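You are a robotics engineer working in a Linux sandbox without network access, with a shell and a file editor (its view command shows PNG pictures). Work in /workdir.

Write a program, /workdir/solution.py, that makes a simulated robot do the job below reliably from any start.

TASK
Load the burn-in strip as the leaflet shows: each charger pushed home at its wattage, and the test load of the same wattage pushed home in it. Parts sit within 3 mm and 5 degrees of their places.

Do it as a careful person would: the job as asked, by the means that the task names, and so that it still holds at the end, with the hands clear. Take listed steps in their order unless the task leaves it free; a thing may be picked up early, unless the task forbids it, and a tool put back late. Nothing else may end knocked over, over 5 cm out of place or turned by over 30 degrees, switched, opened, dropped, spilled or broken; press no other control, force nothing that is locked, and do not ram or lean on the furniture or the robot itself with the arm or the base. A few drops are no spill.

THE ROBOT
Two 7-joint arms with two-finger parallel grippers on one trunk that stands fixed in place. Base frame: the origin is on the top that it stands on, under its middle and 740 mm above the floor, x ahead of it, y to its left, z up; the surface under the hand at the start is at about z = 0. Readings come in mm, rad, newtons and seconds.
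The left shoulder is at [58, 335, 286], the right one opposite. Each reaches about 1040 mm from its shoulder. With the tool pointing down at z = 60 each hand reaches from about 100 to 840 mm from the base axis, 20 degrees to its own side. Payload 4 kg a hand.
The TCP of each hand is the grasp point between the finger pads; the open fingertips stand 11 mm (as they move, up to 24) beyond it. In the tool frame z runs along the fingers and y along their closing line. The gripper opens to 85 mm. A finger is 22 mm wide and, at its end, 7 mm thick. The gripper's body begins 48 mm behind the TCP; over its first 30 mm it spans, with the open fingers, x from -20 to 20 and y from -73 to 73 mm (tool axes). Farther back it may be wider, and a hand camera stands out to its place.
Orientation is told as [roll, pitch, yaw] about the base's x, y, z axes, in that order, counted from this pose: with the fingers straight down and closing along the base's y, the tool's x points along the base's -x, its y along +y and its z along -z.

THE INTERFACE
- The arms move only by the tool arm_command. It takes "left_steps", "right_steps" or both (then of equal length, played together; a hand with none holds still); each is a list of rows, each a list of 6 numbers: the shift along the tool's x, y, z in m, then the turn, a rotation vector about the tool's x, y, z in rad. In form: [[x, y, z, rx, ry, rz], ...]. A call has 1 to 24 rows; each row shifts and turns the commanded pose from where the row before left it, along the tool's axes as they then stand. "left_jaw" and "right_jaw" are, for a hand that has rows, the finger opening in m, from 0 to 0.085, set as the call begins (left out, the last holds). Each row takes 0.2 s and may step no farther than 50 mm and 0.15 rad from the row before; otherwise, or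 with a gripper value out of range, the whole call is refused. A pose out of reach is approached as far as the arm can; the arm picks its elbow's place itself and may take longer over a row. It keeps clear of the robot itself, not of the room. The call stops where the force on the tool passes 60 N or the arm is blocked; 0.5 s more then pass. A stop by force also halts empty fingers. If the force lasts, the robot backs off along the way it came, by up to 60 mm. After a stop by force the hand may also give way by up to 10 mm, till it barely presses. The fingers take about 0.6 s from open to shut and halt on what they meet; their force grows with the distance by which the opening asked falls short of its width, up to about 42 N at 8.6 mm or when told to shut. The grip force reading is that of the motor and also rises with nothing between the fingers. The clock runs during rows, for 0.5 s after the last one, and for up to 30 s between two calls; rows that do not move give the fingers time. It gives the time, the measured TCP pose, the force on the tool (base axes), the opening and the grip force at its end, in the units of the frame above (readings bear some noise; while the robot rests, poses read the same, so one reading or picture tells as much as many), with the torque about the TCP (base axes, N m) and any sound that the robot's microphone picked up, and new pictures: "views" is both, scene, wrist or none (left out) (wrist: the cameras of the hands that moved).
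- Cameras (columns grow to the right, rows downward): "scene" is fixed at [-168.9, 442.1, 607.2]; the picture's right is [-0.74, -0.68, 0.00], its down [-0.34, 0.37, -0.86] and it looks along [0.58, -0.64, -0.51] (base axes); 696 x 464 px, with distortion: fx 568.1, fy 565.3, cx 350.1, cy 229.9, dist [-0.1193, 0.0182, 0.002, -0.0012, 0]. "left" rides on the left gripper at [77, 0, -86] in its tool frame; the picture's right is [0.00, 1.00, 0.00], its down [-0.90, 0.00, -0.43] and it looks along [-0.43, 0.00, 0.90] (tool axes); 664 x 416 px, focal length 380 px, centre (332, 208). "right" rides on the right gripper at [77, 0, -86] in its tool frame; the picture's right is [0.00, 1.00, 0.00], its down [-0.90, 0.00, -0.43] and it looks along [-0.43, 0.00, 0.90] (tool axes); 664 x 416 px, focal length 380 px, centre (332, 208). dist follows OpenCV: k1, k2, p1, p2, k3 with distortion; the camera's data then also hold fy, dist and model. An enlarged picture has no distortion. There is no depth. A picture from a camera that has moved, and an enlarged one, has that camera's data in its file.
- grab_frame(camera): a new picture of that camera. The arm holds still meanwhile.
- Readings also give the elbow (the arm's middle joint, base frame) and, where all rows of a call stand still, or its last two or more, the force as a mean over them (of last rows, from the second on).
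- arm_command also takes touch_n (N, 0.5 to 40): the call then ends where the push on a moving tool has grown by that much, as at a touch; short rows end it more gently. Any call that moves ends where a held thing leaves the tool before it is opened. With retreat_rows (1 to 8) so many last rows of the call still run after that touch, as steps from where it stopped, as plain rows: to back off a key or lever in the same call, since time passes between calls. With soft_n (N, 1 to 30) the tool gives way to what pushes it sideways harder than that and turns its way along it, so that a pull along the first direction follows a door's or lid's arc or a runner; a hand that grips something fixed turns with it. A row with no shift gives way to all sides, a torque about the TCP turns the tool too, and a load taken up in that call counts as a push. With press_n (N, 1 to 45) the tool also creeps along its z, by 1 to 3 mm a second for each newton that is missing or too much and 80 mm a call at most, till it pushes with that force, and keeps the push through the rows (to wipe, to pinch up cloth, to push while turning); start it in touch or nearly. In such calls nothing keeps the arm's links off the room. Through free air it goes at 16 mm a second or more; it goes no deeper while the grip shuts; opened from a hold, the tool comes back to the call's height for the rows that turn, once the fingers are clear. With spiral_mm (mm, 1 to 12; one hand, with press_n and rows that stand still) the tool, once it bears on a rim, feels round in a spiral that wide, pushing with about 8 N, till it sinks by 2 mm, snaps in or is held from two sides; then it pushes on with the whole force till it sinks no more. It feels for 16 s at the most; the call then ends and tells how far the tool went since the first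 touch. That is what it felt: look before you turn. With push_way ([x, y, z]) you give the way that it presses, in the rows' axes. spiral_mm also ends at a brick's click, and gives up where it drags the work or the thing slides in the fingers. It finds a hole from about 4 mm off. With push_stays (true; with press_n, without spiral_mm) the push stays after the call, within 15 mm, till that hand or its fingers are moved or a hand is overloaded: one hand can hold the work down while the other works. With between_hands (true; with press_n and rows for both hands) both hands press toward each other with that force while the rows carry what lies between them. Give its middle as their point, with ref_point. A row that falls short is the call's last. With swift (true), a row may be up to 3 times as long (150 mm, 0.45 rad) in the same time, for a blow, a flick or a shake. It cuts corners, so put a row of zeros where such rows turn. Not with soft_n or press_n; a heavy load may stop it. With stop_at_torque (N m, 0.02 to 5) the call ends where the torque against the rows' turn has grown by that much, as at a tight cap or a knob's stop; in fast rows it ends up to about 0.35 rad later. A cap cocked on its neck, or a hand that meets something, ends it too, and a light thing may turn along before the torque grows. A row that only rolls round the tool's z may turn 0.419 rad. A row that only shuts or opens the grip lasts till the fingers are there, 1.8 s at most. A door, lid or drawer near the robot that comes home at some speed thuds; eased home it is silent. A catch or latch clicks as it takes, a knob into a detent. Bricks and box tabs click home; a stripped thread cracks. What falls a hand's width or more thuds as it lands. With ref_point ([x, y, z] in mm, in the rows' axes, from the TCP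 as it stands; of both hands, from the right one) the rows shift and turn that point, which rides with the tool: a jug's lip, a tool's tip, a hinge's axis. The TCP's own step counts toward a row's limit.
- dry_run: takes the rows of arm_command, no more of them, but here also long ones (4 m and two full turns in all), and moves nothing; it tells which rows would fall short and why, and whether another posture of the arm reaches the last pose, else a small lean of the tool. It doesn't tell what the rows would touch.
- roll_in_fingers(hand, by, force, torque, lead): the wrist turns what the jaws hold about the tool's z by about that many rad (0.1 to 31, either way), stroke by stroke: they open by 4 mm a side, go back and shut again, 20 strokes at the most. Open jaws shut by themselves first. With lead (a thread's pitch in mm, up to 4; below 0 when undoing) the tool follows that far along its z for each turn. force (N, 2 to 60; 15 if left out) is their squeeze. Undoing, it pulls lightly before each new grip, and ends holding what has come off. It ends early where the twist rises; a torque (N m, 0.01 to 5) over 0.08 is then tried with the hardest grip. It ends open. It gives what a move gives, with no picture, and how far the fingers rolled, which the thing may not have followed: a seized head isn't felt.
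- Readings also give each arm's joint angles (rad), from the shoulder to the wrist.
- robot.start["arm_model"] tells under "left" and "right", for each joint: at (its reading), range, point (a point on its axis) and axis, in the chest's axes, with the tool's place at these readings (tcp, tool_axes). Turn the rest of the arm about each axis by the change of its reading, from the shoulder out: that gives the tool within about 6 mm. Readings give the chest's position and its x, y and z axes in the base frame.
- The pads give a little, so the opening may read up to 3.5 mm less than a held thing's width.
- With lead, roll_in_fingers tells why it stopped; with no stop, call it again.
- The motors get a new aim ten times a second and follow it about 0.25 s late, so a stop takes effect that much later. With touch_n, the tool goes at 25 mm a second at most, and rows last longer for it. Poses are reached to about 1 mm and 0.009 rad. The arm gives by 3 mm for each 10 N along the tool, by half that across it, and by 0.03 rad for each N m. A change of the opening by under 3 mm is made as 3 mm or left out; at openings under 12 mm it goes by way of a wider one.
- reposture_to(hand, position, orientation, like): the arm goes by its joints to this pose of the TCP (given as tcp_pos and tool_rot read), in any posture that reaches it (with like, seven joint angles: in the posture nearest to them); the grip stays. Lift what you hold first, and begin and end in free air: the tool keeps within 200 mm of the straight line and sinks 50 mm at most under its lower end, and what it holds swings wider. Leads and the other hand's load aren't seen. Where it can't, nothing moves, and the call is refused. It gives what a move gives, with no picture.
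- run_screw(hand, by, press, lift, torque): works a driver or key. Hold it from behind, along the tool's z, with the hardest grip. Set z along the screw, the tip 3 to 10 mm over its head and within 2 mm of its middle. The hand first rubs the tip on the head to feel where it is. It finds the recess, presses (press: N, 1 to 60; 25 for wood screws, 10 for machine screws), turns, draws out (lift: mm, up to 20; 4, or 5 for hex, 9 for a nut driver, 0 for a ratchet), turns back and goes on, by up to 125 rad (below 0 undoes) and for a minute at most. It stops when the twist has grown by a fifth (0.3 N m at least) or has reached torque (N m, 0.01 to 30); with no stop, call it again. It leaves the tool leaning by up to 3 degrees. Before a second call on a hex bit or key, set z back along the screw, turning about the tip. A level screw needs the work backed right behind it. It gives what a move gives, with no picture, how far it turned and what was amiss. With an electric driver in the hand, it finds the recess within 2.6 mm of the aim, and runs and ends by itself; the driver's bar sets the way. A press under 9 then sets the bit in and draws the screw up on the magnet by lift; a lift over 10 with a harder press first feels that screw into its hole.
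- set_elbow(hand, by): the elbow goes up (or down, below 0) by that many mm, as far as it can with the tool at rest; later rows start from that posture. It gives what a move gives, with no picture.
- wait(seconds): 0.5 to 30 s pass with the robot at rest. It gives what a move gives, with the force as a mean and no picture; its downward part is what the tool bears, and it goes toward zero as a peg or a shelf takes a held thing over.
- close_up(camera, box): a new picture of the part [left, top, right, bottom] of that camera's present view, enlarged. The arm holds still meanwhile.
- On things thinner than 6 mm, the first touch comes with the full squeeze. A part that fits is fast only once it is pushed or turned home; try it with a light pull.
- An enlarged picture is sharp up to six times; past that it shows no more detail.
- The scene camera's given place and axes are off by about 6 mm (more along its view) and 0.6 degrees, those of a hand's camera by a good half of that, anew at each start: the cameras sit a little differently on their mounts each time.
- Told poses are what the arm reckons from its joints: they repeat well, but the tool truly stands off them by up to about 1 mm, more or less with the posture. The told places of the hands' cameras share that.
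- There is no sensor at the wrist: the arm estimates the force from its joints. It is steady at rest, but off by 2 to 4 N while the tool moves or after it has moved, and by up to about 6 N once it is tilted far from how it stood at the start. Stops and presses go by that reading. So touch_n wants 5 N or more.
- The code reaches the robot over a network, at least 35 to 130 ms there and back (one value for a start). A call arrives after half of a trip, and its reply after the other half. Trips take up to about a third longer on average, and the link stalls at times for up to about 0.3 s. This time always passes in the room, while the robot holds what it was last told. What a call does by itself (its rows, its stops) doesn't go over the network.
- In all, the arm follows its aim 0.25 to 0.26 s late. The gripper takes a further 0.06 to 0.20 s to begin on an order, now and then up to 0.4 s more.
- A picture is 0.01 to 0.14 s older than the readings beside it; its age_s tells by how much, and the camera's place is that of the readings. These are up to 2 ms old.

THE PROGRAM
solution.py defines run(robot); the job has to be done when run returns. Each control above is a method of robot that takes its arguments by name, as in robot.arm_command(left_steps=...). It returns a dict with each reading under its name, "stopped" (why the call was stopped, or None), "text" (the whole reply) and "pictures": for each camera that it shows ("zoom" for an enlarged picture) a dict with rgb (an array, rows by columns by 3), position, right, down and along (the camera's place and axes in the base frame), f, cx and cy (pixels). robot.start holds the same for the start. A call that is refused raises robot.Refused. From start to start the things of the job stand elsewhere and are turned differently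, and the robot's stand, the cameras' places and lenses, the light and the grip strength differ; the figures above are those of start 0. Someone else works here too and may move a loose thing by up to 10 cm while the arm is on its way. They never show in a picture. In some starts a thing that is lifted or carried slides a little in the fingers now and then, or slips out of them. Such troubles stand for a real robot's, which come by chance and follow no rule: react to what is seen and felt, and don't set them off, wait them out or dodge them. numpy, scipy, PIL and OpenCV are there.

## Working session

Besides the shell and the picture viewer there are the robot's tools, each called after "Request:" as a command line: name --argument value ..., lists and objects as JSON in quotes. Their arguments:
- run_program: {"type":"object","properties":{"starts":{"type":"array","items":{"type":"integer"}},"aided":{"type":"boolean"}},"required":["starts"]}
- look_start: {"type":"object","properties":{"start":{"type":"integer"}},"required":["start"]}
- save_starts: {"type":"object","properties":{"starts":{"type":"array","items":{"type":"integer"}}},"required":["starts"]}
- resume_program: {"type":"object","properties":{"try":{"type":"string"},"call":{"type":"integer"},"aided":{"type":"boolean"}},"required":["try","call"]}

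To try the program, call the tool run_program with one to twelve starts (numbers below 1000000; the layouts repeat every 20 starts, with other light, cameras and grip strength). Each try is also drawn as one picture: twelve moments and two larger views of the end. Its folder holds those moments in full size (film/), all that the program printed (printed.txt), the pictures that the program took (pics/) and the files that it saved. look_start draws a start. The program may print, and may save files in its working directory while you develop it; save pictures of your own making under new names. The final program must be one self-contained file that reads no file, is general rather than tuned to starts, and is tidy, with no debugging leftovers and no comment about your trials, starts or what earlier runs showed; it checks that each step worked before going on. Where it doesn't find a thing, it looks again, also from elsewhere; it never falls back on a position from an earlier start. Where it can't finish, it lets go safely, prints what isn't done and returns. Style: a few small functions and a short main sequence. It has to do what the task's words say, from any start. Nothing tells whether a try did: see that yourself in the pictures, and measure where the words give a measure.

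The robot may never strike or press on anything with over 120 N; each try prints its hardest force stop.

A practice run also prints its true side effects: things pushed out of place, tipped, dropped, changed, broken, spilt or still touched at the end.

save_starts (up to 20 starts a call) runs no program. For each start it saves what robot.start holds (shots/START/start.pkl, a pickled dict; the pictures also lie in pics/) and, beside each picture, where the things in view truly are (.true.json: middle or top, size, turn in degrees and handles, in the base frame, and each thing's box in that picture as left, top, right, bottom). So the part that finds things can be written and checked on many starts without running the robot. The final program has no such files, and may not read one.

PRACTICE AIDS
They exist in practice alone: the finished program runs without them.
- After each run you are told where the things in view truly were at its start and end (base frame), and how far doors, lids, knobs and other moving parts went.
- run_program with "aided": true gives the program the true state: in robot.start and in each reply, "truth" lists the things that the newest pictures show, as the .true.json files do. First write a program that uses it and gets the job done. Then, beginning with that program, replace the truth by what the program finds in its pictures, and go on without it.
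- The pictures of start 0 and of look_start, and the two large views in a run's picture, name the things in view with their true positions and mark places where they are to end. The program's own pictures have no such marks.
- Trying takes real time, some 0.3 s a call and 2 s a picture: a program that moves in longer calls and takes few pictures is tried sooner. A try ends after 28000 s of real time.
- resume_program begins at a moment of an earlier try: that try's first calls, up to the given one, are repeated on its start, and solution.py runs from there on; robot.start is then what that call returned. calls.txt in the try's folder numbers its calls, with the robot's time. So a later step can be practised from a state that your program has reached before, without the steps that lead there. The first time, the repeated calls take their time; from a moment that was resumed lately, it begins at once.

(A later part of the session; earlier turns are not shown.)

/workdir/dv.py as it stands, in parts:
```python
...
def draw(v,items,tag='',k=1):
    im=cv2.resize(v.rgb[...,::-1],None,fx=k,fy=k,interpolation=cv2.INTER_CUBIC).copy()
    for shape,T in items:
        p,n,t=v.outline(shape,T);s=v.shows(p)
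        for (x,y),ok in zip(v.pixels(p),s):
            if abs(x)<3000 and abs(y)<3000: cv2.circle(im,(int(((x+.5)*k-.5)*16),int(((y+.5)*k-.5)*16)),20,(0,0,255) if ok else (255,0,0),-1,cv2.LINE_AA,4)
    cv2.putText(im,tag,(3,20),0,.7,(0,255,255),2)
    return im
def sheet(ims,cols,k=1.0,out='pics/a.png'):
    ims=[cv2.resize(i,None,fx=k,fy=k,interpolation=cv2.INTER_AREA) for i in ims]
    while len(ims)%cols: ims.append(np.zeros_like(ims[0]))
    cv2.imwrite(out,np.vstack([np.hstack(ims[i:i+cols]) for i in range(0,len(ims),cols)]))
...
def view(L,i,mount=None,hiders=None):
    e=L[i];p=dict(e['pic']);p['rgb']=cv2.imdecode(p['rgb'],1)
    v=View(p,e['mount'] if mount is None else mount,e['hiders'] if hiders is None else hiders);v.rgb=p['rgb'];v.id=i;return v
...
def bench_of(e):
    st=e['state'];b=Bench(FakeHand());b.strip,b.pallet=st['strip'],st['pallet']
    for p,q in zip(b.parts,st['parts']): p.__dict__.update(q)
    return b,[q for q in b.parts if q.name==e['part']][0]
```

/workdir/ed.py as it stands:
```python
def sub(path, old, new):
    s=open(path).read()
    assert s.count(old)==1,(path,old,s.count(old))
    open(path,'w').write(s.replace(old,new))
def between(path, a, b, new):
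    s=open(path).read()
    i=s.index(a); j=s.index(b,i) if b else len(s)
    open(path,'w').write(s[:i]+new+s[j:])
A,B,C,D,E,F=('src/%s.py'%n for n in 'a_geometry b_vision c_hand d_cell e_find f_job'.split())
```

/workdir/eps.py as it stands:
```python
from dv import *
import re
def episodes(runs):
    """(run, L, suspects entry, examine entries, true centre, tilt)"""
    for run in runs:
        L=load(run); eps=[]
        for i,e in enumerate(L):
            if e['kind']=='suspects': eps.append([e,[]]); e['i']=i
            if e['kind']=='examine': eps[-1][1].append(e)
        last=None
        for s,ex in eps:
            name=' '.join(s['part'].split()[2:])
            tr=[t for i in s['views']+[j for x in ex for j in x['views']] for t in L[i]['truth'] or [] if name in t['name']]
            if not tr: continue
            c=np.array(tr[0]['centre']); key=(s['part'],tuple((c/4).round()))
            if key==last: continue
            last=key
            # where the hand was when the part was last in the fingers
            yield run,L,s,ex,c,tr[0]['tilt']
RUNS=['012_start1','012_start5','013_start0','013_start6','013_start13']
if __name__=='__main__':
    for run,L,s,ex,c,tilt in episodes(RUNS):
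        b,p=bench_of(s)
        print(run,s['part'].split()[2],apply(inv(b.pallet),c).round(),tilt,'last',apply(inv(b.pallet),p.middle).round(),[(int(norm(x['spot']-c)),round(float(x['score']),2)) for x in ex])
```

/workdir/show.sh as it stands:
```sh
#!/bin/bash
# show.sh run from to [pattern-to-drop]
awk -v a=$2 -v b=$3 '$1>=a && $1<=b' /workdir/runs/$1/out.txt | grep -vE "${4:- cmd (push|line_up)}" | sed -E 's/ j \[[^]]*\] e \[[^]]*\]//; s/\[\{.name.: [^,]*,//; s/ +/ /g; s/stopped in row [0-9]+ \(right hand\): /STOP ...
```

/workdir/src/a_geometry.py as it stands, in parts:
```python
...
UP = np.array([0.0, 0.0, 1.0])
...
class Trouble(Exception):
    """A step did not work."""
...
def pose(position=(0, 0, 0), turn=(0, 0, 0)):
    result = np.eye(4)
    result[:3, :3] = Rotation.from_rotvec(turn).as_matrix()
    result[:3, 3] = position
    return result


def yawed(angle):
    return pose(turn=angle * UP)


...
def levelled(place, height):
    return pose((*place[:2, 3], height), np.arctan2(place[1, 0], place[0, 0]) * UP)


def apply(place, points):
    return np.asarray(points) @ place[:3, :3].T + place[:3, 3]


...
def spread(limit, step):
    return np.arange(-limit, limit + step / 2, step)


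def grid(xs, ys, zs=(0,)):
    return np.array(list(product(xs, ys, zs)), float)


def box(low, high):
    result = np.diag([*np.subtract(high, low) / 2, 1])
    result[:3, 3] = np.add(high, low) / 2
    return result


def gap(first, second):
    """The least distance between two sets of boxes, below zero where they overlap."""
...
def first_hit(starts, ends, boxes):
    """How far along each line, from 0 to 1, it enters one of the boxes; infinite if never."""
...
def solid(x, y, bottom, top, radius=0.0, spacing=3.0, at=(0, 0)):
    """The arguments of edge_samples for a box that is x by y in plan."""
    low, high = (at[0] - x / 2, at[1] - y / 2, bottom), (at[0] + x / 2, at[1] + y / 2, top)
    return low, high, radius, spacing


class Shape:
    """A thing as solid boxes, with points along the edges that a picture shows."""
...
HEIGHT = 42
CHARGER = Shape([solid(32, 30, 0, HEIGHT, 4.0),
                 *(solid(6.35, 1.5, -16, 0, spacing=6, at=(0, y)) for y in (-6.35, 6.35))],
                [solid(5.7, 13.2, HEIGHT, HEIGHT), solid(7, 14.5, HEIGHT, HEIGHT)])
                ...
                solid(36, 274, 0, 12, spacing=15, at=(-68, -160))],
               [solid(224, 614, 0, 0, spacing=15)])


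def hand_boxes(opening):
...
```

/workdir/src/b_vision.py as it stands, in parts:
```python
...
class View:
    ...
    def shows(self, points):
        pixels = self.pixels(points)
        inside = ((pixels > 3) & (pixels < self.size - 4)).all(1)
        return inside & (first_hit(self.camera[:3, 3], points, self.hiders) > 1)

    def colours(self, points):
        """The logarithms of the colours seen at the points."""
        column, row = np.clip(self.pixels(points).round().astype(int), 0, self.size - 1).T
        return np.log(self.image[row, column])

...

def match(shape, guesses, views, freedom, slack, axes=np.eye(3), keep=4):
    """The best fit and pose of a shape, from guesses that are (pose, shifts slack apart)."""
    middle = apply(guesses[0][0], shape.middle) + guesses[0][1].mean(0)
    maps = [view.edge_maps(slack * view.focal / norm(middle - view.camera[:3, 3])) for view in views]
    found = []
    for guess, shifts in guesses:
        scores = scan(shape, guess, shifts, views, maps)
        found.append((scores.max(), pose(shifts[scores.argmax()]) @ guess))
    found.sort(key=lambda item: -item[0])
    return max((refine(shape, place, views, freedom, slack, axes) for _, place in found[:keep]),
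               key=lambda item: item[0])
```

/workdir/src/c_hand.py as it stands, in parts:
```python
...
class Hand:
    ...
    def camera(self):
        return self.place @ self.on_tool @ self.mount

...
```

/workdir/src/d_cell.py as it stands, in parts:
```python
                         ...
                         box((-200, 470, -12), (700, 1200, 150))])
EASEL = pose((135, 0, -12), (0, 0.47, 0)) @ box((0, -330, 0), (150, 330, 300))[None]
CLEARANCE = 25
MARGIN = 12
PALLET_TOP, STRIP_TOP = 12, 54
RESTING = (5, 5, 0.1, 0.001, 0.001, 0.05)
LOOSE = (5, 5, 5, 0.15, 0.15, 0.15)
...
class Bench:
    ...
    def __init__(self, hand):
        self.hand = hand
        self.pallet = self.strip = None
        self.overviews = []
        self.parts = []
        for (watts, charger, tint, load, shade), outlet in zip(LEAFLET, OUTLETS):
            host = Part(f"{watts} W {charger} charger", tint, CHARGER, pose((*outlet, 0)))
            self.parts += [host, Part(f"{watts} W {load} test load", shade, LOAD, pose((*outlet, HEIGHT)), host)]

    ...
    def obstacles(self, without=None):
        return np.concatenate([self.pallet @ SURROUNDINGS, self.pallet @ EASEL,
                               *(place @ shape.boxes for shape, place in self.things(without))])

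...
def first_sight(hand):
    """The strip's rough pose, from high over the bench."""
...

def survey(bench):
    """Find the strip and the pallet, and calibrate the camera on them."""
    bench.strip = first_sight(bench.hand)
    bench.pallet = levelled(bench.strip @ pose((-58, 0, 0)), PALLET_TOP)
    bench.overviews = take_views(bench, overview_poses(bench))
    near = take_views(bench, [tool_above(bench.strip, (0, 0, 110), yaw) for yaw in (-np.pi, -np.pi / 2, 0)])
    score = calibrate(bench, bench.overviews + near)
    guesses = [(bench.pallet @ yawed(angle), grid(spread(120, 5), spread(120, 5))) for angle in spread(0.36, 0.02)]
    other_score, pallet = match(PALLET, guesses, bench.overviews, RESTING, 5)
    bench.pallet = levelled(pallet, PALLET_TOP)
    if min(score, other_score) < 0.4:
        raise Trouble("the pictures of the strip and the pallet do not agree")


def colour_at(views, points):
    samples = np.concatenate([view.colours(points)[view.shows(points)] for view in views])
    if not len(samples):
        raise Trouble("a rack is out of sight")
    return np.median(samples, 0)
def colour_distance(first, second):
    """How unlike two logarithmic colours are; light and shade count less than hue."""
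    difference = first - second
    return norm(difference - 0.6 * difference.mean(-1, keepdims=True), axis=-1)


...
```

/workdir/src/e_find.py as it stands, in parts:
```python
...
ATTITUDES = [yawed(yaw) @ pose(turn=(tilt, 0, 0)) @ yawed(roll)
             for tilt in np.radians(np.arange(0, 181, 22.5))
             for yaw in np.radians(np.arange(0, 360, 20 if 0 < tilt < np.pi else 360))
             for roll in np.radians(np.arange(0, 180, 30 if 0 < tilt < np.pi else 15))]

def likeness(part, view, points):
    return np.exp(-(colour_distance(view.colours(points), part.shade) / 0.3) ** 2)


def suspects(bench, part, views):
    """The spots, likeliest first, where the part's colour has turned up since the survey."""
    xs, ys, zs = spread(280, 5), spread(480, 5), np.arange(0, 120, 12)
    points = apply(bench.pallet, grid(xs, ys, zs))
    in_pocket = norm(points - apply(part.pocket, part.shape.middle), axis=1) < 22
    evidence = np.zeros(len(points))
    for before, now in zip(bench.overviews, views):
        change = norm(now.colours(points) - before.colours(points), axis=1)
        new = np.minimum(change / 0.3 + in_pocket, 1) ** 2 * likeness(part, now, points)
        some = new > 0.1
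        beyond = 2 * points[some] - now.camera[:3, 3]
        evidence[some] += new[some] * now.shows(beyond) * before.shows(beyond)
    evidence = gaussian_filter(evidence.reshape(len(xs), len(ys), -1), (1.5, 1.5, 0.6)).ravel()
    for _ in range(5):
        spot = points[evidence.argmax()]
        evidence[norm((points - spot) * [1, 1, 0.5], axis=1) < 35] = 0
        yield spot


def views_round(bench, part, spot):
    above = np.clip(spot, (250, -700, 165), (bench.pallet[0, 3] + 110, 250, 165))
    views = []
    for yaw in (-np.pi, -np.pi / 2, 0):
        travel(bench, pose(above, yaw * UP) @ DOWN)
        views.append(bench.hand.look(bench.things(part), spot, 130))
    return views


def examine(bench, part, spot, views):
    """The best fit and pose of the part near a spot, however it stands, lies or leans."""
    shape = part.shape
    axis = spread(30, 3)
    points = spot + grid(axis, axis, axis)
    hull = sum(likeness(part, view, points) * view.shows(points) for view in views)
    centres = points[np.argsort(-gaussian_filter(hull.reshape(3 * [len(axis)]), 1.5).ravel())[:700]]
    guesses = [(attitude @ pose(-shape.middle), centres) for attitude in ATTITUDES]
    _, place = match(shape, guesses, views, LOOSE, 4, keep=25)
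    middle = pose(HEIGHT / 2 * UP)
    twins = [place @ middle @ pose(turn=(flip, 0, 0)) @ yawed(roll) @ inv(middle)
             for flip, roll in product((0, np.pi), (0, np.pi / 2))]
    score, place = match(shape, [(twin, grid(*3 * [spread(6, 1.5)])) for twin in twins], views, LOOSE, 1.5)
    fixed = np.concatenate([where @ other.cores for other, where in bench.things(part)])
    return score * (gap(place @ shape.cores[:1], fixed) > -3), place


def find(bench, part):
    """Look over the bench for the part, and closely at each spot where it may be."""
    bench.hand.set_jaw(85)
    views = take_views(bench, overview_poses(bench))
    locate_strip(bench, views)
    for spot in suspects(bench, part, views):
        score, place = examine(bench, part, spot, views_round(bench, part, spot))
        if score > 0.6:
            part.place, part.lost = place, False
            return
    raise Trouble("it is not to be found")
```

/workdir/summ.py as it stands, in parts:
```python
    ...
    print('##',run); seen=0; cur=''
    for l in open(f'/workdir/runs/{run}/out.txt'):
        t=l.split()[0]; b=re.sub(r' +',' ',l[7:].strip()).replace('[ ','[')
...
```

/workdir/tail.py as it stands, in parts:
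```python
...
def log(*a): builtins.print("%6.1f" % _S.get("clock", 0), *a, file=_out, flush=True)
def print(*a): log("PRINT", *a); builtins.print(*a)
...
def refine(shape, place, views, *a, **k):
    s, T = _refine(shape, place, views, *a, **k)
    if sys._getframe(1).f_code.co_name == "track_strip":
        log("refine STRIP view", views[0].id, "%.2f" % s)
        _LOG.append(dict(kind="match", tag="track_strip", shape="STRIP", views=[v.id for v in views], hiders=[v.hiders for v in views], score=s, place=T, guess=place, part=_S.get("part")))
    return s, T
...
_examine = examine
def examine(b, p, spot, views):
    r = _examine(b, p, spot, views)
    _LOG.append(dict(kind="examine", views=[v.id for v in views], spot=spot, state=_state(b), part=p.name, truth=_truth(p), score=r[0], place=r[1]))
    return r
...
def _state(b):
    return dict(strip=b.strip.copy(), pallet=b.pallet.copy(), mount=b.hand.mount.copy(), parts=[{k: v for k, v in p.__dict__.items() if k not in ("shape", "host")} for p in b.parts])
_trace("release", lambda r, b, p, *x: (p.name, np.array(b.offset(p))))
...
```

```bash
cd /workdir && cp -r src src_v2 && sed -i 's/            if key==last: continue/            if key==last: continue\n            if not ex: key=None/' eps.py && cat > t9.py <<'EOF'
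from eps import *
def drop_point(run,p):
    cur=None
    for l in open(f'runs/{run}/out.txt'):
        if '=====' in l: cur=l.split('===== ')[1].strip()
        if cur==p.name and 'DROP' in l: return np.array(list(map(float,l[l.index('[')+1:l.index(']')].split())))
def suspects2(bench, part, views, mask=0.8, sig=80, floor=0.25):
    xs, ys, zs = spread(280, 5), spread(480, 5), np.arange(0, 120, 12)
    points = apply(bench.pallet, grid(xs, ys, zs))
    in_pocket = norm(points - apply(part.pocket, part.shape.middle), axis=1) < 25
    others = np.array([place @ other.shape.boxes[0] @ np.diag([1.3, 1.3, 1.2, 1])
                       for other in bench.parts if other is not part for place in (other.pocket, other.place)])
    evidence = np.zeros(len(points))
    for before, now in zip(bench.overviews, views):
        change = norm(now.colours(points) - before.colours(points), axis=1)
        new = np.minimum(change / 0.3 + in_pocket, 1) ** 2 * likeness(part, now, points)
        some = new > 0.1
        beyond = 2 * points[some] - now.camera[:3, 3]
        doubt = mask * (first_hit(now.camera[:3, 3], beyond, others) < 1)
        evidence[some] += new[some] * now.shows(beyond) * before.shows(beyond) * (1 - doubt)
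    evidence = gaussian_filter(evidence.reshape(len(xs), len(ys), -1), (1.5, 1.5, 0.6)).ravel()
    evidence *= floor + 1 / (1 + (norm((points - part.middle)[:, :2], axis=1) / sig) ** 2)
    for _ in range(6):
        spot = points[evidence.argmax()]; v=evidence.max()
        evidence[norm((points - spot) * [1, 1, 0.5], axis=1) < 35] = 0
        yield spot,v
if __name__=='__main__':
  for run,L,s,ex,c,tilt in episodes(RUNS):
    b,p=bench_of(s)
    if run=='012_start1' and 'green' in p.name: continue
    if norm(p.middle-apply(p.pocket,p.shape.middle))<5:
        d=drop_point(run,p)
        p.place=pose((c+[20,20,0] if d is None else d)-p.shape.middle)
    b.overviews=[view(L,i,mount=s['state']['mount']) for i in s['before']]
    V=[view(L,i) for i in s['views']]
    print(run[4:],s['part'].split()[2],' '.join('%d:%.1f'%(norm(x-c),v) for x,v in list(suspects2(b,p,V))[:4]))
EOF
python3 t9.py
```

```text
start1 purple 22:1.4 37:0.5 85:0.4 35:0.3
start5 gold 22:1.8 47:0.6 45:0.6 64:0.4
start0 white 20:1.9 112:1.2 89:1.1 79:1.1
start0 white 20:3.7 39:1.4 55:1.3 91:1.2
start0 black 16:2.0 44:0.3 298:0.3 251:0.3
start0 red 4:1.7 61:0.6 97:0.5 118:0.5
start0 blue 16:3.0 40:0.6 79:0.6 41:0.3
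start0 silver 22:2.3 119:1.0 112:0.9 80:0.9
start0 pink 9:2.7 99:0.8 56:0.8 106:0.7
start0 pink 12:4.3 109:1.2 66:1.1 71:1.0
start0 green 8:2.9 39:1.0 73:0.8 71:0.8
start6 white 15:0.9 34:0.4 63:0.3 117:0.3
start6 gold 22:2.2 36:0.7 44:0.6 39:0.5
start6 black 19:3.7 39:1.4 61:1.3 37:1.1
start6 red 22:2.3 37:0.6 37:0.6 40:0.5
start6 blue 19:3.1 38:1.0 38:1.0 82:0.8
start6 silver 19:2.6 37:0.6 178:0.5 75:0.4
start6 silver 8:1.5 75:1.0 122:1.0 105:0.9
start6 pink 8:3.2 52:1.1 39:0.8 72:0.8
start6 green 16:1.7 38:0.3 92:0.3 313:0.2
start6 orange 22:1.1 52:0.3 66:0.2 38:0.2
start6 orange 22:1.2 52:0.3 66:0.3 85:0.2
start6 orange 22:1.2 52:0.4 38:0.2 66:0.2
start6 orange 22:1.2 52:0.3 66:0.2 38:0.2
start6 orange 22:1.2 52:0.3 66:0.3 38:0.2
start6 orange 22:1.2 52:0.4 66:0.3 38:0.2
start6 orange 22:1.1 52:0.4 66:0.3 38:0.2
start6 orange 22:1.1 52:0.3 66:0.3 38:0.2
start6 orange 22:1.2 52:0.4 66:0.3 85:0.2
start6 orange 22:1.1 52:0.3 66:0.2 38:0.2
start6 orange 22:1.1 52:0.3 66:0.2 34:0.2
start13 white 24:1.0 98:0.6 23:0.5 134:0.5
start13 gold 22:1.7 36:0.6 77:0.4 46:0.4
start13 black 42:3.2 21:2.9 70:1.6 78:1.6
start13 black 20:3.1 54:2.9 28:1.8 39:1.4
start13 blue 19:3.2 40:1.0 37:0.9 71:0.8
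start13 silver 7:2.2 104:1.3 115:1.2 113:1.1
start13 pink 19:2.4 38:1.0 81:0.9 94:0.9
start13 purple 12:1.3 76:0.4 85:0.4 68:0.2
start13 purple 30:0.2 120:0.2 17:0.1 92:0.1
start13 purple 8:0.4 78:0.3 107:0.1 46:0.1
```

```bash
cd /workdir && cat > t10.py <<'EOF'
from eps import *
ims=[]
for run,L,s,ex,c,tilt in episodes(['013_start13']):
    if 'black' in s['part'] and ex:
        x=min(ex,key=lambda x:norm(x['spot']-c))
        print(c,tilt,x['spot'],x['score'],x['truth'],apply(x['place'],(0,0,13)),x['place'][:3,2])
        ims+=[draw(view(L,i),[(CHARGER,x['place'])]) for i in x['views']]
sheet(ims[:6],3,0.8)
EOF
python3 t10.py
```

```text
[ 406. -139.   78.] 20 [ 415.421 -134.799   96.   ] 0.4600822539131605 [{'name': 'black charger', 'centre': [406.0, -139.0, 78.0], 'size': [30.0, 32.0, 58.0], 'yaw': -90.0, 'tilt': 20, 'foot_top_z': [46.0, 111.0]}] [ 446.18  -142.689  121.351] [-0.257  0.215  0.942]
```

View /workdir/pics/a.png

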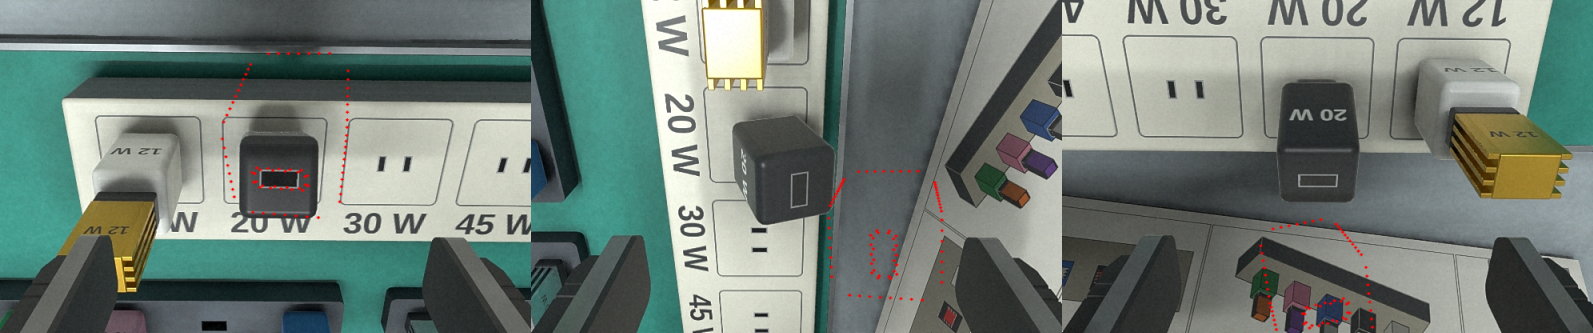

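```bash
cd /workdir && cat > t11.py <<'EOF'
from eps import *
ims=[]
for run,L,s,ex,c,tilt in episodes(['013_start13','013_start6','013_start0']):
    if ex and (('black' in s['part'] and run=='013_start13') or ('silver' in s['part'] and tilt==90 and run=='013_start6') or ('white' in s['part'] and run=='013_start0')) :
        x=min(ex,key=lambda x:norm(x['spot']-c)); b,p=bench_of(x)
        if len(ims)>=18: break
        print(run,p.name,np.exp(p.shade)-25)
        V=[view(L,i) for i in x['views']]
        ims+=[draw(v,[(p.shape,x['place'])]) for v in V]
        ims+=[cv2.cvtColor((255*np.exp(-(colour_distance(np.log(v.image),p.shade)/0.3)**2)).astype(np.uint8),cv2.COLOR_GRAY2BGR) for v in V]
sheet(ims,6,0.45)
EOF
python3 t11.py
```

```text
013_start13 20 W black charger [89.868 92.98  94.787]
013_start6 30 W silver test load [195.61  206.651 222.569]
013_start0 12 W white charger [222.659 237.304 245.815]
```

View /workdir/pics/a.png

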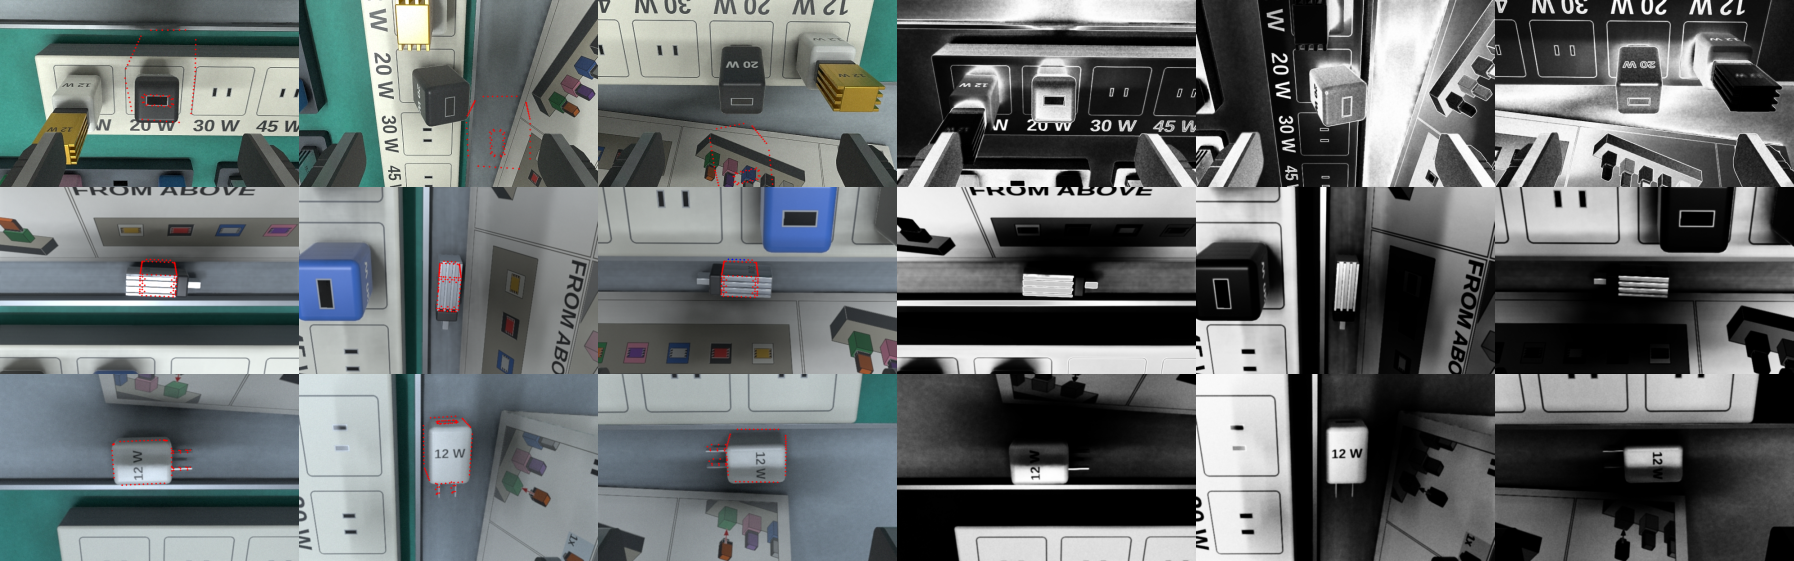

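```bash
cd /workdir && cat > e1.py <<'EOF'
from ed import *
sub(B,'''def match(shape, guesses, views, freedom, slack, axes=np.eye(3), keep=4):
    """The best fit and pose of a shape, from guesses that are (pose, shifts slack apart)."""''',
'''def match(shape, guesses, views, freedom, slack, axes=np.eye(3), keep=4, possible=lambda place: True):
    """The best fit and possible pose of a shape, from guesses that are (pose, shifts slack apart)."""''')
sub(B,'''    return max((refine(shape, place, views, freedom, slack, axes) for _, place in found[:keep]),
               key=lambda item: item[0])''',
'''    fits = [refine(shape, place, views, freedom, slack, axes) for _, place in found[:keep]]
    return max(((score * possible(place), place) for score, place in fits), key=lambda item: item[0])''')
sub(A,'''               [solid(224, 614, 0, 0, spacing=15)])
''','''               [solid(224, 614, 0, 0, spacing=15)])
BOARD = Shape([solid(3, 420, 0, 297, spacing=12)])   # the leaflet, which leans back on its easel
''')
sub(D,'''EASEL = pose((135, 0, -12), (0, 0.47, 0)) @ box((0, -330, 0), (150, 330, 300))[None]
''','''EASEL = box((-3, -215, 0), (150, 215, 300))[None]
''')
sub(D,'self.pallet = self.strip = None','self.pallet = self.strip = self.board = None')
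sub(D,'self.pallet @ EASEL,','self.board @ EASEL,')
sub(D,'''def survey(bench):
    """Find the strip and the pallet, and calibrate the camera on them."""
    bench.strip = first_sight(bench.hand)
    bench.pallet = levelled(bench.strip @ pose((-58, 0, 0)), PALLET_TOP)
''','''def board_behind(pallet, distance, yaw):
    return pallet @ pose((distance, 0, -PALLET_TOP), yaw * UP) @ pose(turn=(0, 0.47, 0))


def survey(bench):
    """Find the strip, the pallet and the leaflet's board, and calibrate the camera."""
    bench.strip = first_sight(bench.hand)
    bench.pallet = levelled(bench.strip @ pose((-58, 0, 0)), PALLET_TOP)
    bench.board = board_behind(bench.pallet, 140, 0)
''')
sub(D,'''        raise Trouble("the pictures of the strip and the pallet do not agree")
''','''        raise Trouble("the pictures of the strip and the pallet do not agree")
    guesses = [(board_behind(bench.pallet, 175, angle), grid(spread(45, 3), spread(150, 3)))
               for angle in spread(0.2, 0.02)]
    score, board = match(BOARD, guesses, bench.overviews[:2], RESTING, 3)
    if score > 0.5:
        bench.board = board
''')
between(E,'def examine(','def find(','''def examine(bench, part, spot, views):
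    """The best fit and pose of the part near a spot, however it stands, lies or leans."""
    shape, obstacles = part.shape, bench.obstacles(part)

    def at_rest(place):
        return gap(place @ shape.cores[:1], obstacles) > -3 and gap(place @ shape.boxes, obstacles) < 4

    around = grid(*3 * [spread(24, 4)])
    centres = spot - 6 * UP + around[norm(around, axis=1) < 27]
    guesses = [(attitude @ pose(-shape.middle), centres) for attitude in ATTITUDES]
    _, place = match(shape, guesses, views, LOOSE, 4, keep=40, possible=at_rest)
    middle = pose(HEIGHT / 2 * UP)
    twins = [place @ middle @ pose(turn=(flip, 0, 0)) @ yawed(roll) @ inv(middle)
             for flip, roll in product((0, np.pi), (0, np.pi / 2))]
    return match(shape, [(twin, grid(*3 * [spread(6, 1.5)])) for twin in twins], views, LOOSE, 1.5, possible=at_rest)


''')
EOF
python3 e1.py && python3 - <<'EOF'
from ed import *
sub('dv.py',"b.strip,b.pallet=st['strip'],st['pallet']","b.strip,b.pallet=st['strip'],st['pallet'];b.board=st['board'] if 'board' in st else board_behind(b.pallet,165,0)")
sub('tail.py',"return dict(strip=b.strip.copy(),","return dict(board=b.board.copy(), strip=b.strip.copy(),")
EOF
cat > t12.py <<'EOF'
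from eps import *
import sys
BO={'013_start0':(167,-82,-3.3),'013_start6':(144,55,0),'013_start13':(176,33,-8),'012_start1':(180,52,-4),'012_start5':(141,54,0)}
k=0
for run,L,s,ex,c,tilt in episodes(RUNS):
    for x in ex:
        k+=1
        if k%2!=int(sys.argv[1]): continue
        b,p=bench_of(x)
        if run=='012_start1' and 'green' in p.name: continue
        d,y,a=BO[run]; b.board=pose((0,y,0))@board_behind(b.pallet,d,np.radians(a))
        t=time.time();sc,T=examine(b,p,x['spot'],[view(L,i) for i in x['views']])
        print(run[4:],p.name.split()[2],'spot %d'%norm(x['spot']-c),'old %.2f new %.2f'%(x['score'],sc),'err %.0f'%norm(apply(T,(0,0,(HEIGHT-p.plug)/2))-c),'tilt %d/%d'%(np.degrees(np.arccos(T[2,2])),tilt),'%.0fs'%(time.time()-t),flush=True)
EOF
export OMP_NUM_THREADS=1 OPENBLAS_NUM_THREADS=1; (timeout 560 python3 t12.py 0 > o0.txt & timeout 560 python3 t12.py 1 > o1.txt; wait); cat o0.txt o1.txt | sort -k4 -n
```

```text
start0 red spot 4 old 0.74 new 0.73 err 1 tilt 88/90 8s
start13 silver spot 7 old 0.72 new 0.71 err 1 tilt 93/90 8s
start13 purple spot 8 old 0.65 new 0.64 err 0 tilt 91/90 7s
start6 silver spot 8 old 0.59 new 0.72 err 1 tilt 88/90 8s
start13 white spot 9 old 0.87 new 0.87 err 1 tilt 89/90 7s
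start0 green spot 10 old 0.85 new 0.85 err 1 tilt 90/90 5s
start6 pink spot 10 old 0.87 new 0.87 err 0 tilt 89/90 7s
start0 pink spot 12 old 0.89 new 0.89 err 1 tilt 89/90 6s
start0 pink spot 12 old 0.90 new 0.90 err 1 tilt 89/90 6s
start13 purple spot 12 old 0.81 new 0.81 err 0 tilt 90/91 10s
start13 purple spot 14 old 0.77 new 0.77 err 0 tilt 88/90 8s
start1 purple spot 15 old 0.62 new 0.48 err 3 tilt 157/0 8s
start6 white spot 15 old 0.82 new 0.82 err 1 tilt 152/152 5s
start0 black spot 16 old 0.79 new 0.78 err 1 tilt 0/0 6s
start0 blue spot 16 old 0.89 new 0.89 err 1 tilt 0/0 6s
start6 green spot 16 old 0.83 new 0.83 err 1 tilt 0/0 7s
start13 blue spot 19 old 0.90 new 0.91 err 0 tilt 0/0 6s
start13 pink spot 19 old 0.86 new 0.86 err 0 tilt 0/0 6s
start6 blue spot 19 old 0.84 new 0.84 err 1 tilt 0/0 6s
start6 silver spot 19 old 0.80 new 0.80 err 1 tilt 0/0 9s
start0 white spot 20 old 0.61 new 0.71 err 1 tilt 89/90 5s
start0 white spot 20 old 0.67 new 0.77 err 1 tilt 90/90 6s
start13 black spot 20 old 0.46 new 0.82 err 1 tilt 19/20 7s
start13 gold spot 22 old 0.90 new 0.90 err 1 tilt 0/0 8s
start6 gold spot 22 old 0.86 new 0.86 err 1 tilt 0/0 9s
start6 red spot 22 old 0.86 new 0.86 err 1 tilt 0/0 7s
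start5 gold spot 29 old 0.77 new 0.39 err 11 tilt 27/0 9s
start6 black spot 31 old 0.80 new 0.80 err 0 tilt 0/0 6s
start13 black spot 54 old 0.00 new 0.00 err 71 tilt 92/20 5s
start6 silver spot 88 old 0.00 new 0.40 err 85 tilt 159/90 8s
start0 silver spot 103 old 0.00 new 0.00 err 96 tilt 90/0 7s
start0 silver spot 114 old 0.41 new 0.43 err 126 tilt 90/0 9s
start6 silver spot 115 old 0.00 new 0.00 err 119 tilt 1/90 7s
start0 silver spot 123 old 0.41 new 0.42 err 121 tilt 90/0 8s
start6 silver spot 131 old 0.00 new 0.40 err 129 tilt 89/90 8s
start0 silver spot 136 old 0.00 new 0.39 err 131 tilt 89/0 7s
start13 black spot 140 old 0.00 new 0.48 err 152 tilt 99/20 6s
start0 black spot 158 old 0.00 new 0.00 err 144 tilt 22/0 5s
start6 silver spot 166 old 0.00 new 0.00 err 149 tilt 89/90 6s
start0 silver spot 174 old 0.00 new 0.00 err 148 tilt 157/0 6s
start13 black spot 175 old 0.52 new 0.51 err 168 tilt 90/20 6s
start0 black spot 183 old 0.00 new 0.36 err 166 tilt 91/0 6s
start0 black spot 198 old 0.00 new 0.00 err 202 tilt 69/0 5s
start13 black spot 225 old 0.00 new 0.00 err 240 tilt 103/20 6s
start6 black spot 230 old 0.00 new 0.00 err 239 tilt 91/0 5s
start0 black spot 294 old 0.00 new 0.00 err 286 tilt 115/0 6s
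```

```bash
cd /workdir && cat > t13.py <<'EOF'
from eps import *
ims=[]
for run,L,s,ex,c,tilt in episodes(RUNS[:2]):
    x=ex[0]; b,p=bench_of(x)
    if 'green' in p.name: continue
    T=x['place'];obs=b.obstacles(p)
    print(c,x['spot'],apply(T,p.shape.middle),T[:3,2],gap(T@p.shape.cores[:1],obs),gap(T@p.shape.boxes,obs))
    V=[view(L,i) for i in x['views']]
    sc,T2=examine(b,p,x['spot'],V)
    ims+=[draw(v,[(p.shape,T2)]) for v in V]
sheet(ims,3,0.7)
EOF
python3 t13.py
```

```text
[ 314. -341.   38.] [ 324.888 -340.413   27.   ] [ 314.541 -341.18    51.261] [0.007 0.009 1.   ] 22.149379538012752 5.439245275648613
[263.  23.  38.] [250.287  47.703  27.   ] [264.151  22.02   45.47 ] [-0.002  0.004  1.   ] 16.459029523889846 -0.30802337355746445
```

View /workdir/pics/a.png

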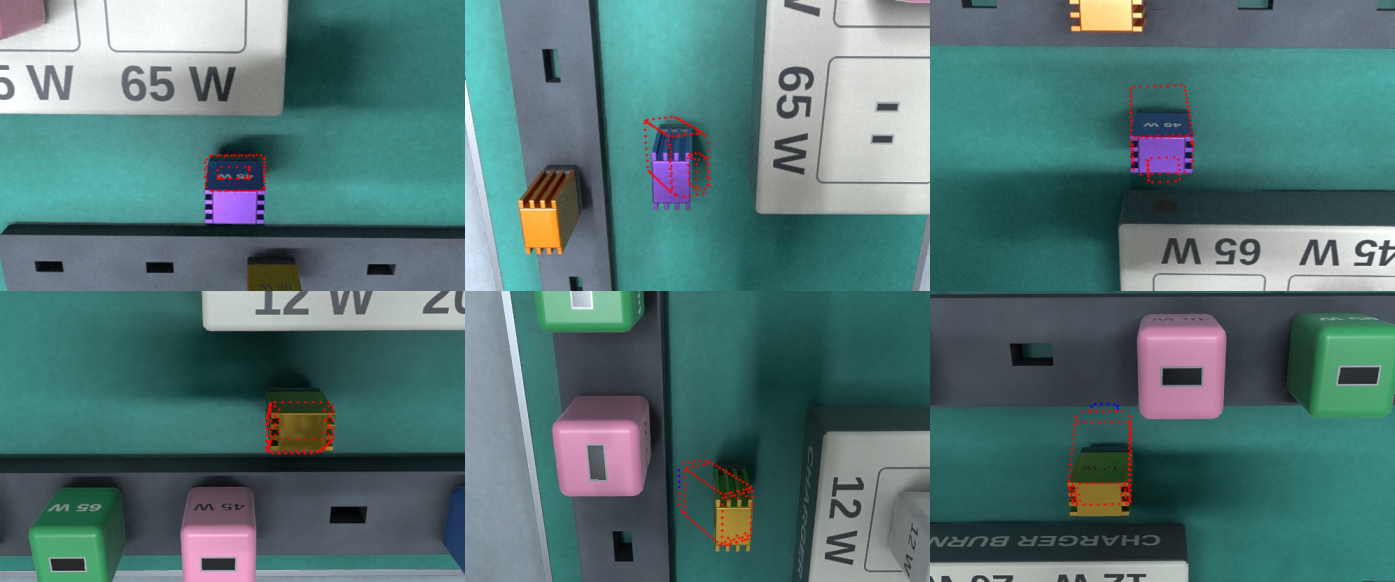

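```bash
cd /workdir && python3 - <<'EOF'
from ed import *
sub(E,'gap(place @ shape.boxes, obstacles) < 4','gap(place @ shape.boxes, obstacles) < 7')
sub(E,'''    around = grid(*3 * [spread(24, 4)])
    centres = spot - 6 * UP + around[norm(around, axis=1) < 27]
''','''    around = grid(*3 * [spread(32, 4)])
    centres = spot - 4 * UP + around[norm(around, axis=1) < 35]
''')
between(E,'def likeness(','def views_round(','''def suspects(bench, part, views):
    """The spots, likeliest first, where the part's colour has turned up since the survey."""
    xs, ys, zs = spread(280, 5), spread(480, 5), np.arange(0, 132, 12)
    points = apply(bench.pallet, grid(xs, ys, zs))
    in_pocket = norm(points - apply(part.pocket, part.shape.middle), axis=1) < 25
    others = np.array([place @ other.shape.boxes[0] @ np.diag([1.3, 1.3, 1.2, 1])
                       for other in bench.parts if other is not part for place in (other.pocket, other.place)])
    evidence = np.zeros(len(points))
    for before, now in zip(bench.overviews, views):
        eye, colours = now.camera[:3, 3], now.colours(points)
        changed = np.minimum(norm(colours - before.colours(points), axis=1) / 0.3 + in_pocket, 1) ** 2
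        new = changed * np.exp(-(colour_distance(colours, part.shade) / 0.3) ** 2)
        some = new > 0.1
        beyond = 2 * points[some] - eye
        unexplained = np.where(first_hit(eye, beyond, others) < 1, 0.2, 1)
        evidence[some] += new[some] * unexplained * now.shows(beyond) * before.shows(beyond)
    evidence = gaussian_filter(evidence.reshape(len(xs), len(ys), -1), (1.5, 1.5, 0.6)).ravel()
    evidence *= 0.25 + 1 / (1 + (norm((points - part.middle)[:, :2], axis=1) / 80) ** 2)
    for _ in range(6):
        spot = points[evidence.argmax()]
        evidence[norm((points - spot) * [1, 1, 0.5], axis=1) < 35] = 0
        yield spot


''')
EOF
export OMP_NUM_THREADS=1 OPENBLAS_NUM_THREADS=1; (timeout 560 python3 t12.py 0 > o0.txt & timeout 560 python3 t12.py 1 > o1.txt; wait); cat o0.txt o1.txt | sort -k4 -n | awk '{printf "%s %s/%s e%s %s %s | ", $2,$4,$8,$10,$12,$13} END{print ""}'
```

```text
red 4/0.74 e1 88/90 11s | silver 7/0.71 e1 93/90 11s | purple 8/0.68 e0 88/90 11s | silver 8/0.72 e1 88/90 11s | white 9/0.87 e1 89/90 8s | green 10/0.85 e1 90/90 8s | pink 10/0.87 e0 89/90 8s | pink 12/0.89 e1 89/90 8s | pink 12/0.90 e1 89/90 9s | purple 12/0.81 e0 90/91 11s | purple 14/0.77 e0 88/90 11s | purple 15/0.57 e5 1/0 13s | white 15/0.82 e1 152/152 8s | black 16/0.79 e1 0/0 9s | blue 16/0.89 e1 0/0 9s | green 16/0.84 e1 0/0 8s | blue 19/0.89 e0 0/0 9s | pink 19/0.86 e0 0/0 8s | blue 19/0.84 e1 0/0 8s | silver 19/0.80 e1 0/0 11s | white 20/0.71 e1 89/90 9s | white 20/0.77 e1 90/90 8s | black 20/0.82 e1 19/20 9s | gold 22/0.90 e1 0/0 11s | gold 22/0.86 e1 0/0 11s | red 22/0.86 e1 0/0 11s | gold 29/0.77 e2 0/0 11s | black 31/0.80 e0 0/0 9s | black 54/0.00 e66 89/20 8s | silver 88/0.42 e89 88/90 10s | silver 103/0.00 e97 90/0 11s | silver 114/0.44 e131 22/0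 12s | silver 115/0.41 e119 2/90 10s | silver 123/0.34 e134 114/0 11s | silver 131/0.37 e135 139/90 11s | silver 136/0.00 e125 176/0 11s | black 140/0.41 e153 175/20 8s | black 158/0.00 e143 17/0 8s | silver 166/0.00 e140 85/90 10s | silver 174/0.00 e140 160/0 10s | black 175/0.51 e168 89/20 8s | black 183/0.38 e166 92/0 8s | black 198/0.00 e197 81/0 8s | black 225/0.00 e240 103/20 8s | black 230/0.00 e251 89/0 8s | black 294/0.00 e280 88/0 8s | 
```

```bash
cd /workdir && grep -n "PLAN 30 W silver" runs/013_start6/out.txt | cut -c1-60; t=$(grep "PLAN 30 W silver" runs/013_start6/out.txt | sed -n 2p | awk '{print $1}'); W=170 ./show.sh 013_start6 $t $(echo "$t+50" | bc) "cmd (travel|set_jaw|pick|lower_in)|STRIP" | head -42
```

```text
482: 616.7 PLAN 30 W silver test load w 24.0 40.0 cover 0.77
509: 668.9 PLAN 30 W silver test load w 24.0 40.0 cover 0.77
612: 843.6 PLAN 30 W silver test load w 24.0 40.0 cover 0.24
634: 892.4 PLAN 30 W silver test load w 24.0 40.0 cover 0.24
733:1131.6 PLAN 30 W silver test load w 51 67 cover 0.30 [ 4bash: bc: command not found
awk: cmd. line:1: (travel|set_jaw|pick|lower_in)|STRIP
awk: cmd. line:1:         ^ syntax error
```

```bash
cd /workdir && grep -E "cmd pick" runs/012_start1/out.txt | sed -E 's/ j \[[^]]*\] e \[[^]]*\]//; s/ +/ /g' | tail -9 | cut -c1-140; grep -A3 "cmd pick" runs/012_start1/out.txt | grep travel | tail -2 | sed -E 's/ j \[[^]]*\] e \[[^]]*\]//; s/ +/ /g' | cut -c1-140
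```

```text
 370.0 cmd pick r 2 [ 314.4 -341.7 103.8] [ 0. -0.01 0. ] F [ 0.8 -2. -0.2] 39.6
 372.4 cmd pick r 9 [ 313.4 -342.2 63.7] [-0.01 -0.02 0.01] F [ 0.9 -1.6 0.9] 39.6
 375.2 cmd pick r 5 [ 313.3 -341.8 97.6] [-0.01 -0.02 0.01] F [ 0.9 -1.1 -1.3] 24.0
 406.7 cmd pick r 2 [261.5 13.3 108.3] [-0. 0. -1.57] F [ 0.9 -1.1 0.2] 48.8
 409.1 cmd pick r 9 [261.5 12.9 68.8] [-0. 0. -1.57] F [-0.3 -0.9 -0.1] 48.8
 412.2 cmd pick r 6 [261.3 13.2 110.3] [ 0.01 -0. -1.57] F [ 1.3 -1.2 -1.4] 31.9
 482.9 cmd pick r 2 [ 396.6 -321.6 132.2] [ 0.01 0.01 -1.58] F [-0.1 -2. 1.8] 48.0
 485.5 cmd pick r 10 [ 396.6 -320.3 91.8] [ 0.02 0. -1.58] F [ 2.1 -1.8 1.7] 48.0
 488.7 cmd pick r 6 [ 395.7 -318.3 132.4] [ 0.01 -0.01 -1.57] F [ 0.1 4.5 -16.7] 31.9
 491.3 cmd travel r 10 [ 395.2 -334.5 133.9] [ 0. 0. -1.54] F [ -5. -3.2 -10.3] 32.3
 492.3 cmd travel r 2 [ 396.8 -330.9 135.2] [ 0. -0.01 -1.57] F [ -4.1 -2.3 -12.4] 32.3
```

```bash
cd /workdir && W=170 ./show.sh 013_start6 668 712 "cmd (travel|set_jaw|pick)|STRIP" | head -46
```

```text
 668.9 match examine LOAD views [205, 206, 207] 0.80 [ 211.1 -297. 23.9 -4.3 5.3 12.4] 3.0s
 668.9 match examine LOAD views [205, 206, 207] 0.80 [ 211.1 -297. 23.9 -4.4 5.3 12.4] 0.2s
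 668.9 EXAMINE spot [ 209.35 -295.97 60. ] 0.80 [ 211.19 -296.94 40.42] axis [0.01 0. 1. ] 'centre': [212.0, -297.0, 41.0], 'size': [24.0, 15.0, 51.0], 'yaw': -89.0, 'til
 668.9 PLAN 30 W silver test load w 24.0 40.0 cover 0.77 [ 214. -296.81 61.44 -0.01 0.35 0.01] [ 348.48 -249.73 133.65 0. 0.34 -0. ]
 678.1 match sight LOAD views [212] 0.90 [ 211.4 -297.2 23.6 -3. 5.5 19.2] 0.1s
 688.2 match pose_in_hand LOAD views [214] 0.95 [ 346.3 -250.1 128.1 3. 6.8 1. ] 0.1s
 688.2 POSE_IN_HAND moved [-1.2 -0.25 2.07] [-0.07 0.49 -0. ]
 690.0 cmd touch_beside r 5 [ 355.8 -249.4 152. ] [0.01 0.34 0. ] F [-0.3 0.7 -0.8] 23.9
 692.7 cmd touch_beside r 12 [ 356.4 -250.3 141.3] [-0. 0.33 0. ] F [-0.2 1.1 1.9] 23.9 STOP the force on the tool changed by as much as was asked; the commanded pose now
 692.7 match pose_in_hand LOAD views [218] 0.94 [ 370.1 -250.4 100.7 -0.6 -348.8 1.6] 0.1s
 692.7 POSE_IN_HAND moved [-17.38 0.22 -5.82] [ 0.02 -19.69 -0.04]
 692.7 match sight CHARGER views [222] 0.76 [ 346.5 -249.4 53.8 0.9 19.9 0. ] 0.1s
 692.7 TOUCH_BESIDE refit [-1.42 0.02 3.49] tip [24.4 -0.97 0. ] host [ 1.26 0.13 -0.08]
 694.1 cmd enter r 2 [ 356.5 -250.6 145.3] [-0. 0.33 0. ] F [ 0.2 -0.6 0.7] 23.9
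 695.4 cmd enter r 4 [ 347.4 -248.9 149.6] [0. 0.68 0. ] F [ 0.5 -0.4 -0.2] 23.9
 696.4 cmd lower_in r 2 [ 348.9 -249.2 148.5] [0. 0.68 0. ] F [-0.2 -1.4 0.3] 23.9
 697.4 cmd lower_in r 2 [ 348.1 -250. 146. ] [0. 0.68 0. ] F [1.7 0. 1.2] 23.9
 698.4 cmd lower_in r 2 [ 349.1 -249.3 145. ] [0. 0.68 0. ] F [-0.8 -0.1 1.3] 23.9
 699.4 cmd lower_in r 2 [ 348.4 -249.8 143.3] [0. 0.68 0. ] F [-0.3 -0.3 1.2] 23.9
 700.4 cmd lower_in r 2 [ 348.5 -249.7 141.3] [0. 0.68 0. ] F [0.1 1. 0.7] 23.9
 701.4 cmd lower_in r 2 [ 348.9 -249.8 139.8] [0. 0.68 0. ] F [-0.4 1.1 -0.7] 23.9
 701.4 LOWER_IN True [ 0.21 -0.32 -3.99] F -0.7
 702.4 cmd push r 2 [ 348.9 -249.7 138.5] [ 0. 0.68 -0. ] F [-0.1 1.1 2.3] 23.9
 703.3 cmd push r 2 [ 349.1 -249.6 138.4] [ 0. 0.69 -0. ] F [-0.6 0.7 8.5] 23.9
 704.3 cmd push r 2 [ 349.3 -249.5 138.4] [-0. 0.69 -0. ] F [-0.8 0.4 13.7] 23.9
 705.3 cmd push r 2 [ 349.4 -249.4 138.3] [-0. 0.69 -0. ] F [-0.9 0. 18.9] 23.9
 706.3 cmd push r 2 [ 349.7 -249.5 138.4] [-0. 0.7 0. ] F [-0.9 -0.3 23.9] 23.9
 707.3 cmd push r 2 [ 349.8 -249.4 138.4] [-0. 0.7 0. ] F [-0.9 -0.6 28.8] 23.9
 708.3 cmd push r 2 [ 350.2 -249.3 138.1] [0. 0.7 0. ] F [-0.5 -0.7 30.6] 23.9
 709.3 cmd push r 2 [ 351.4 -249. 136.4] [-0. 0.7 0. ] F [ 1.5 -0.7 32.8] 23.9
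 710.3 cmd push r 2 [ 352.2 -249. 134.4] [-0. 0.7 0. ] F [ 3.6 -1.2 33.2] 23.9
 711.2 cmd push r 2 [ 353. -249. 132.7] [-0. 0.69 0. ] F [ 6.1 -0.4 34.1] 23.9
```

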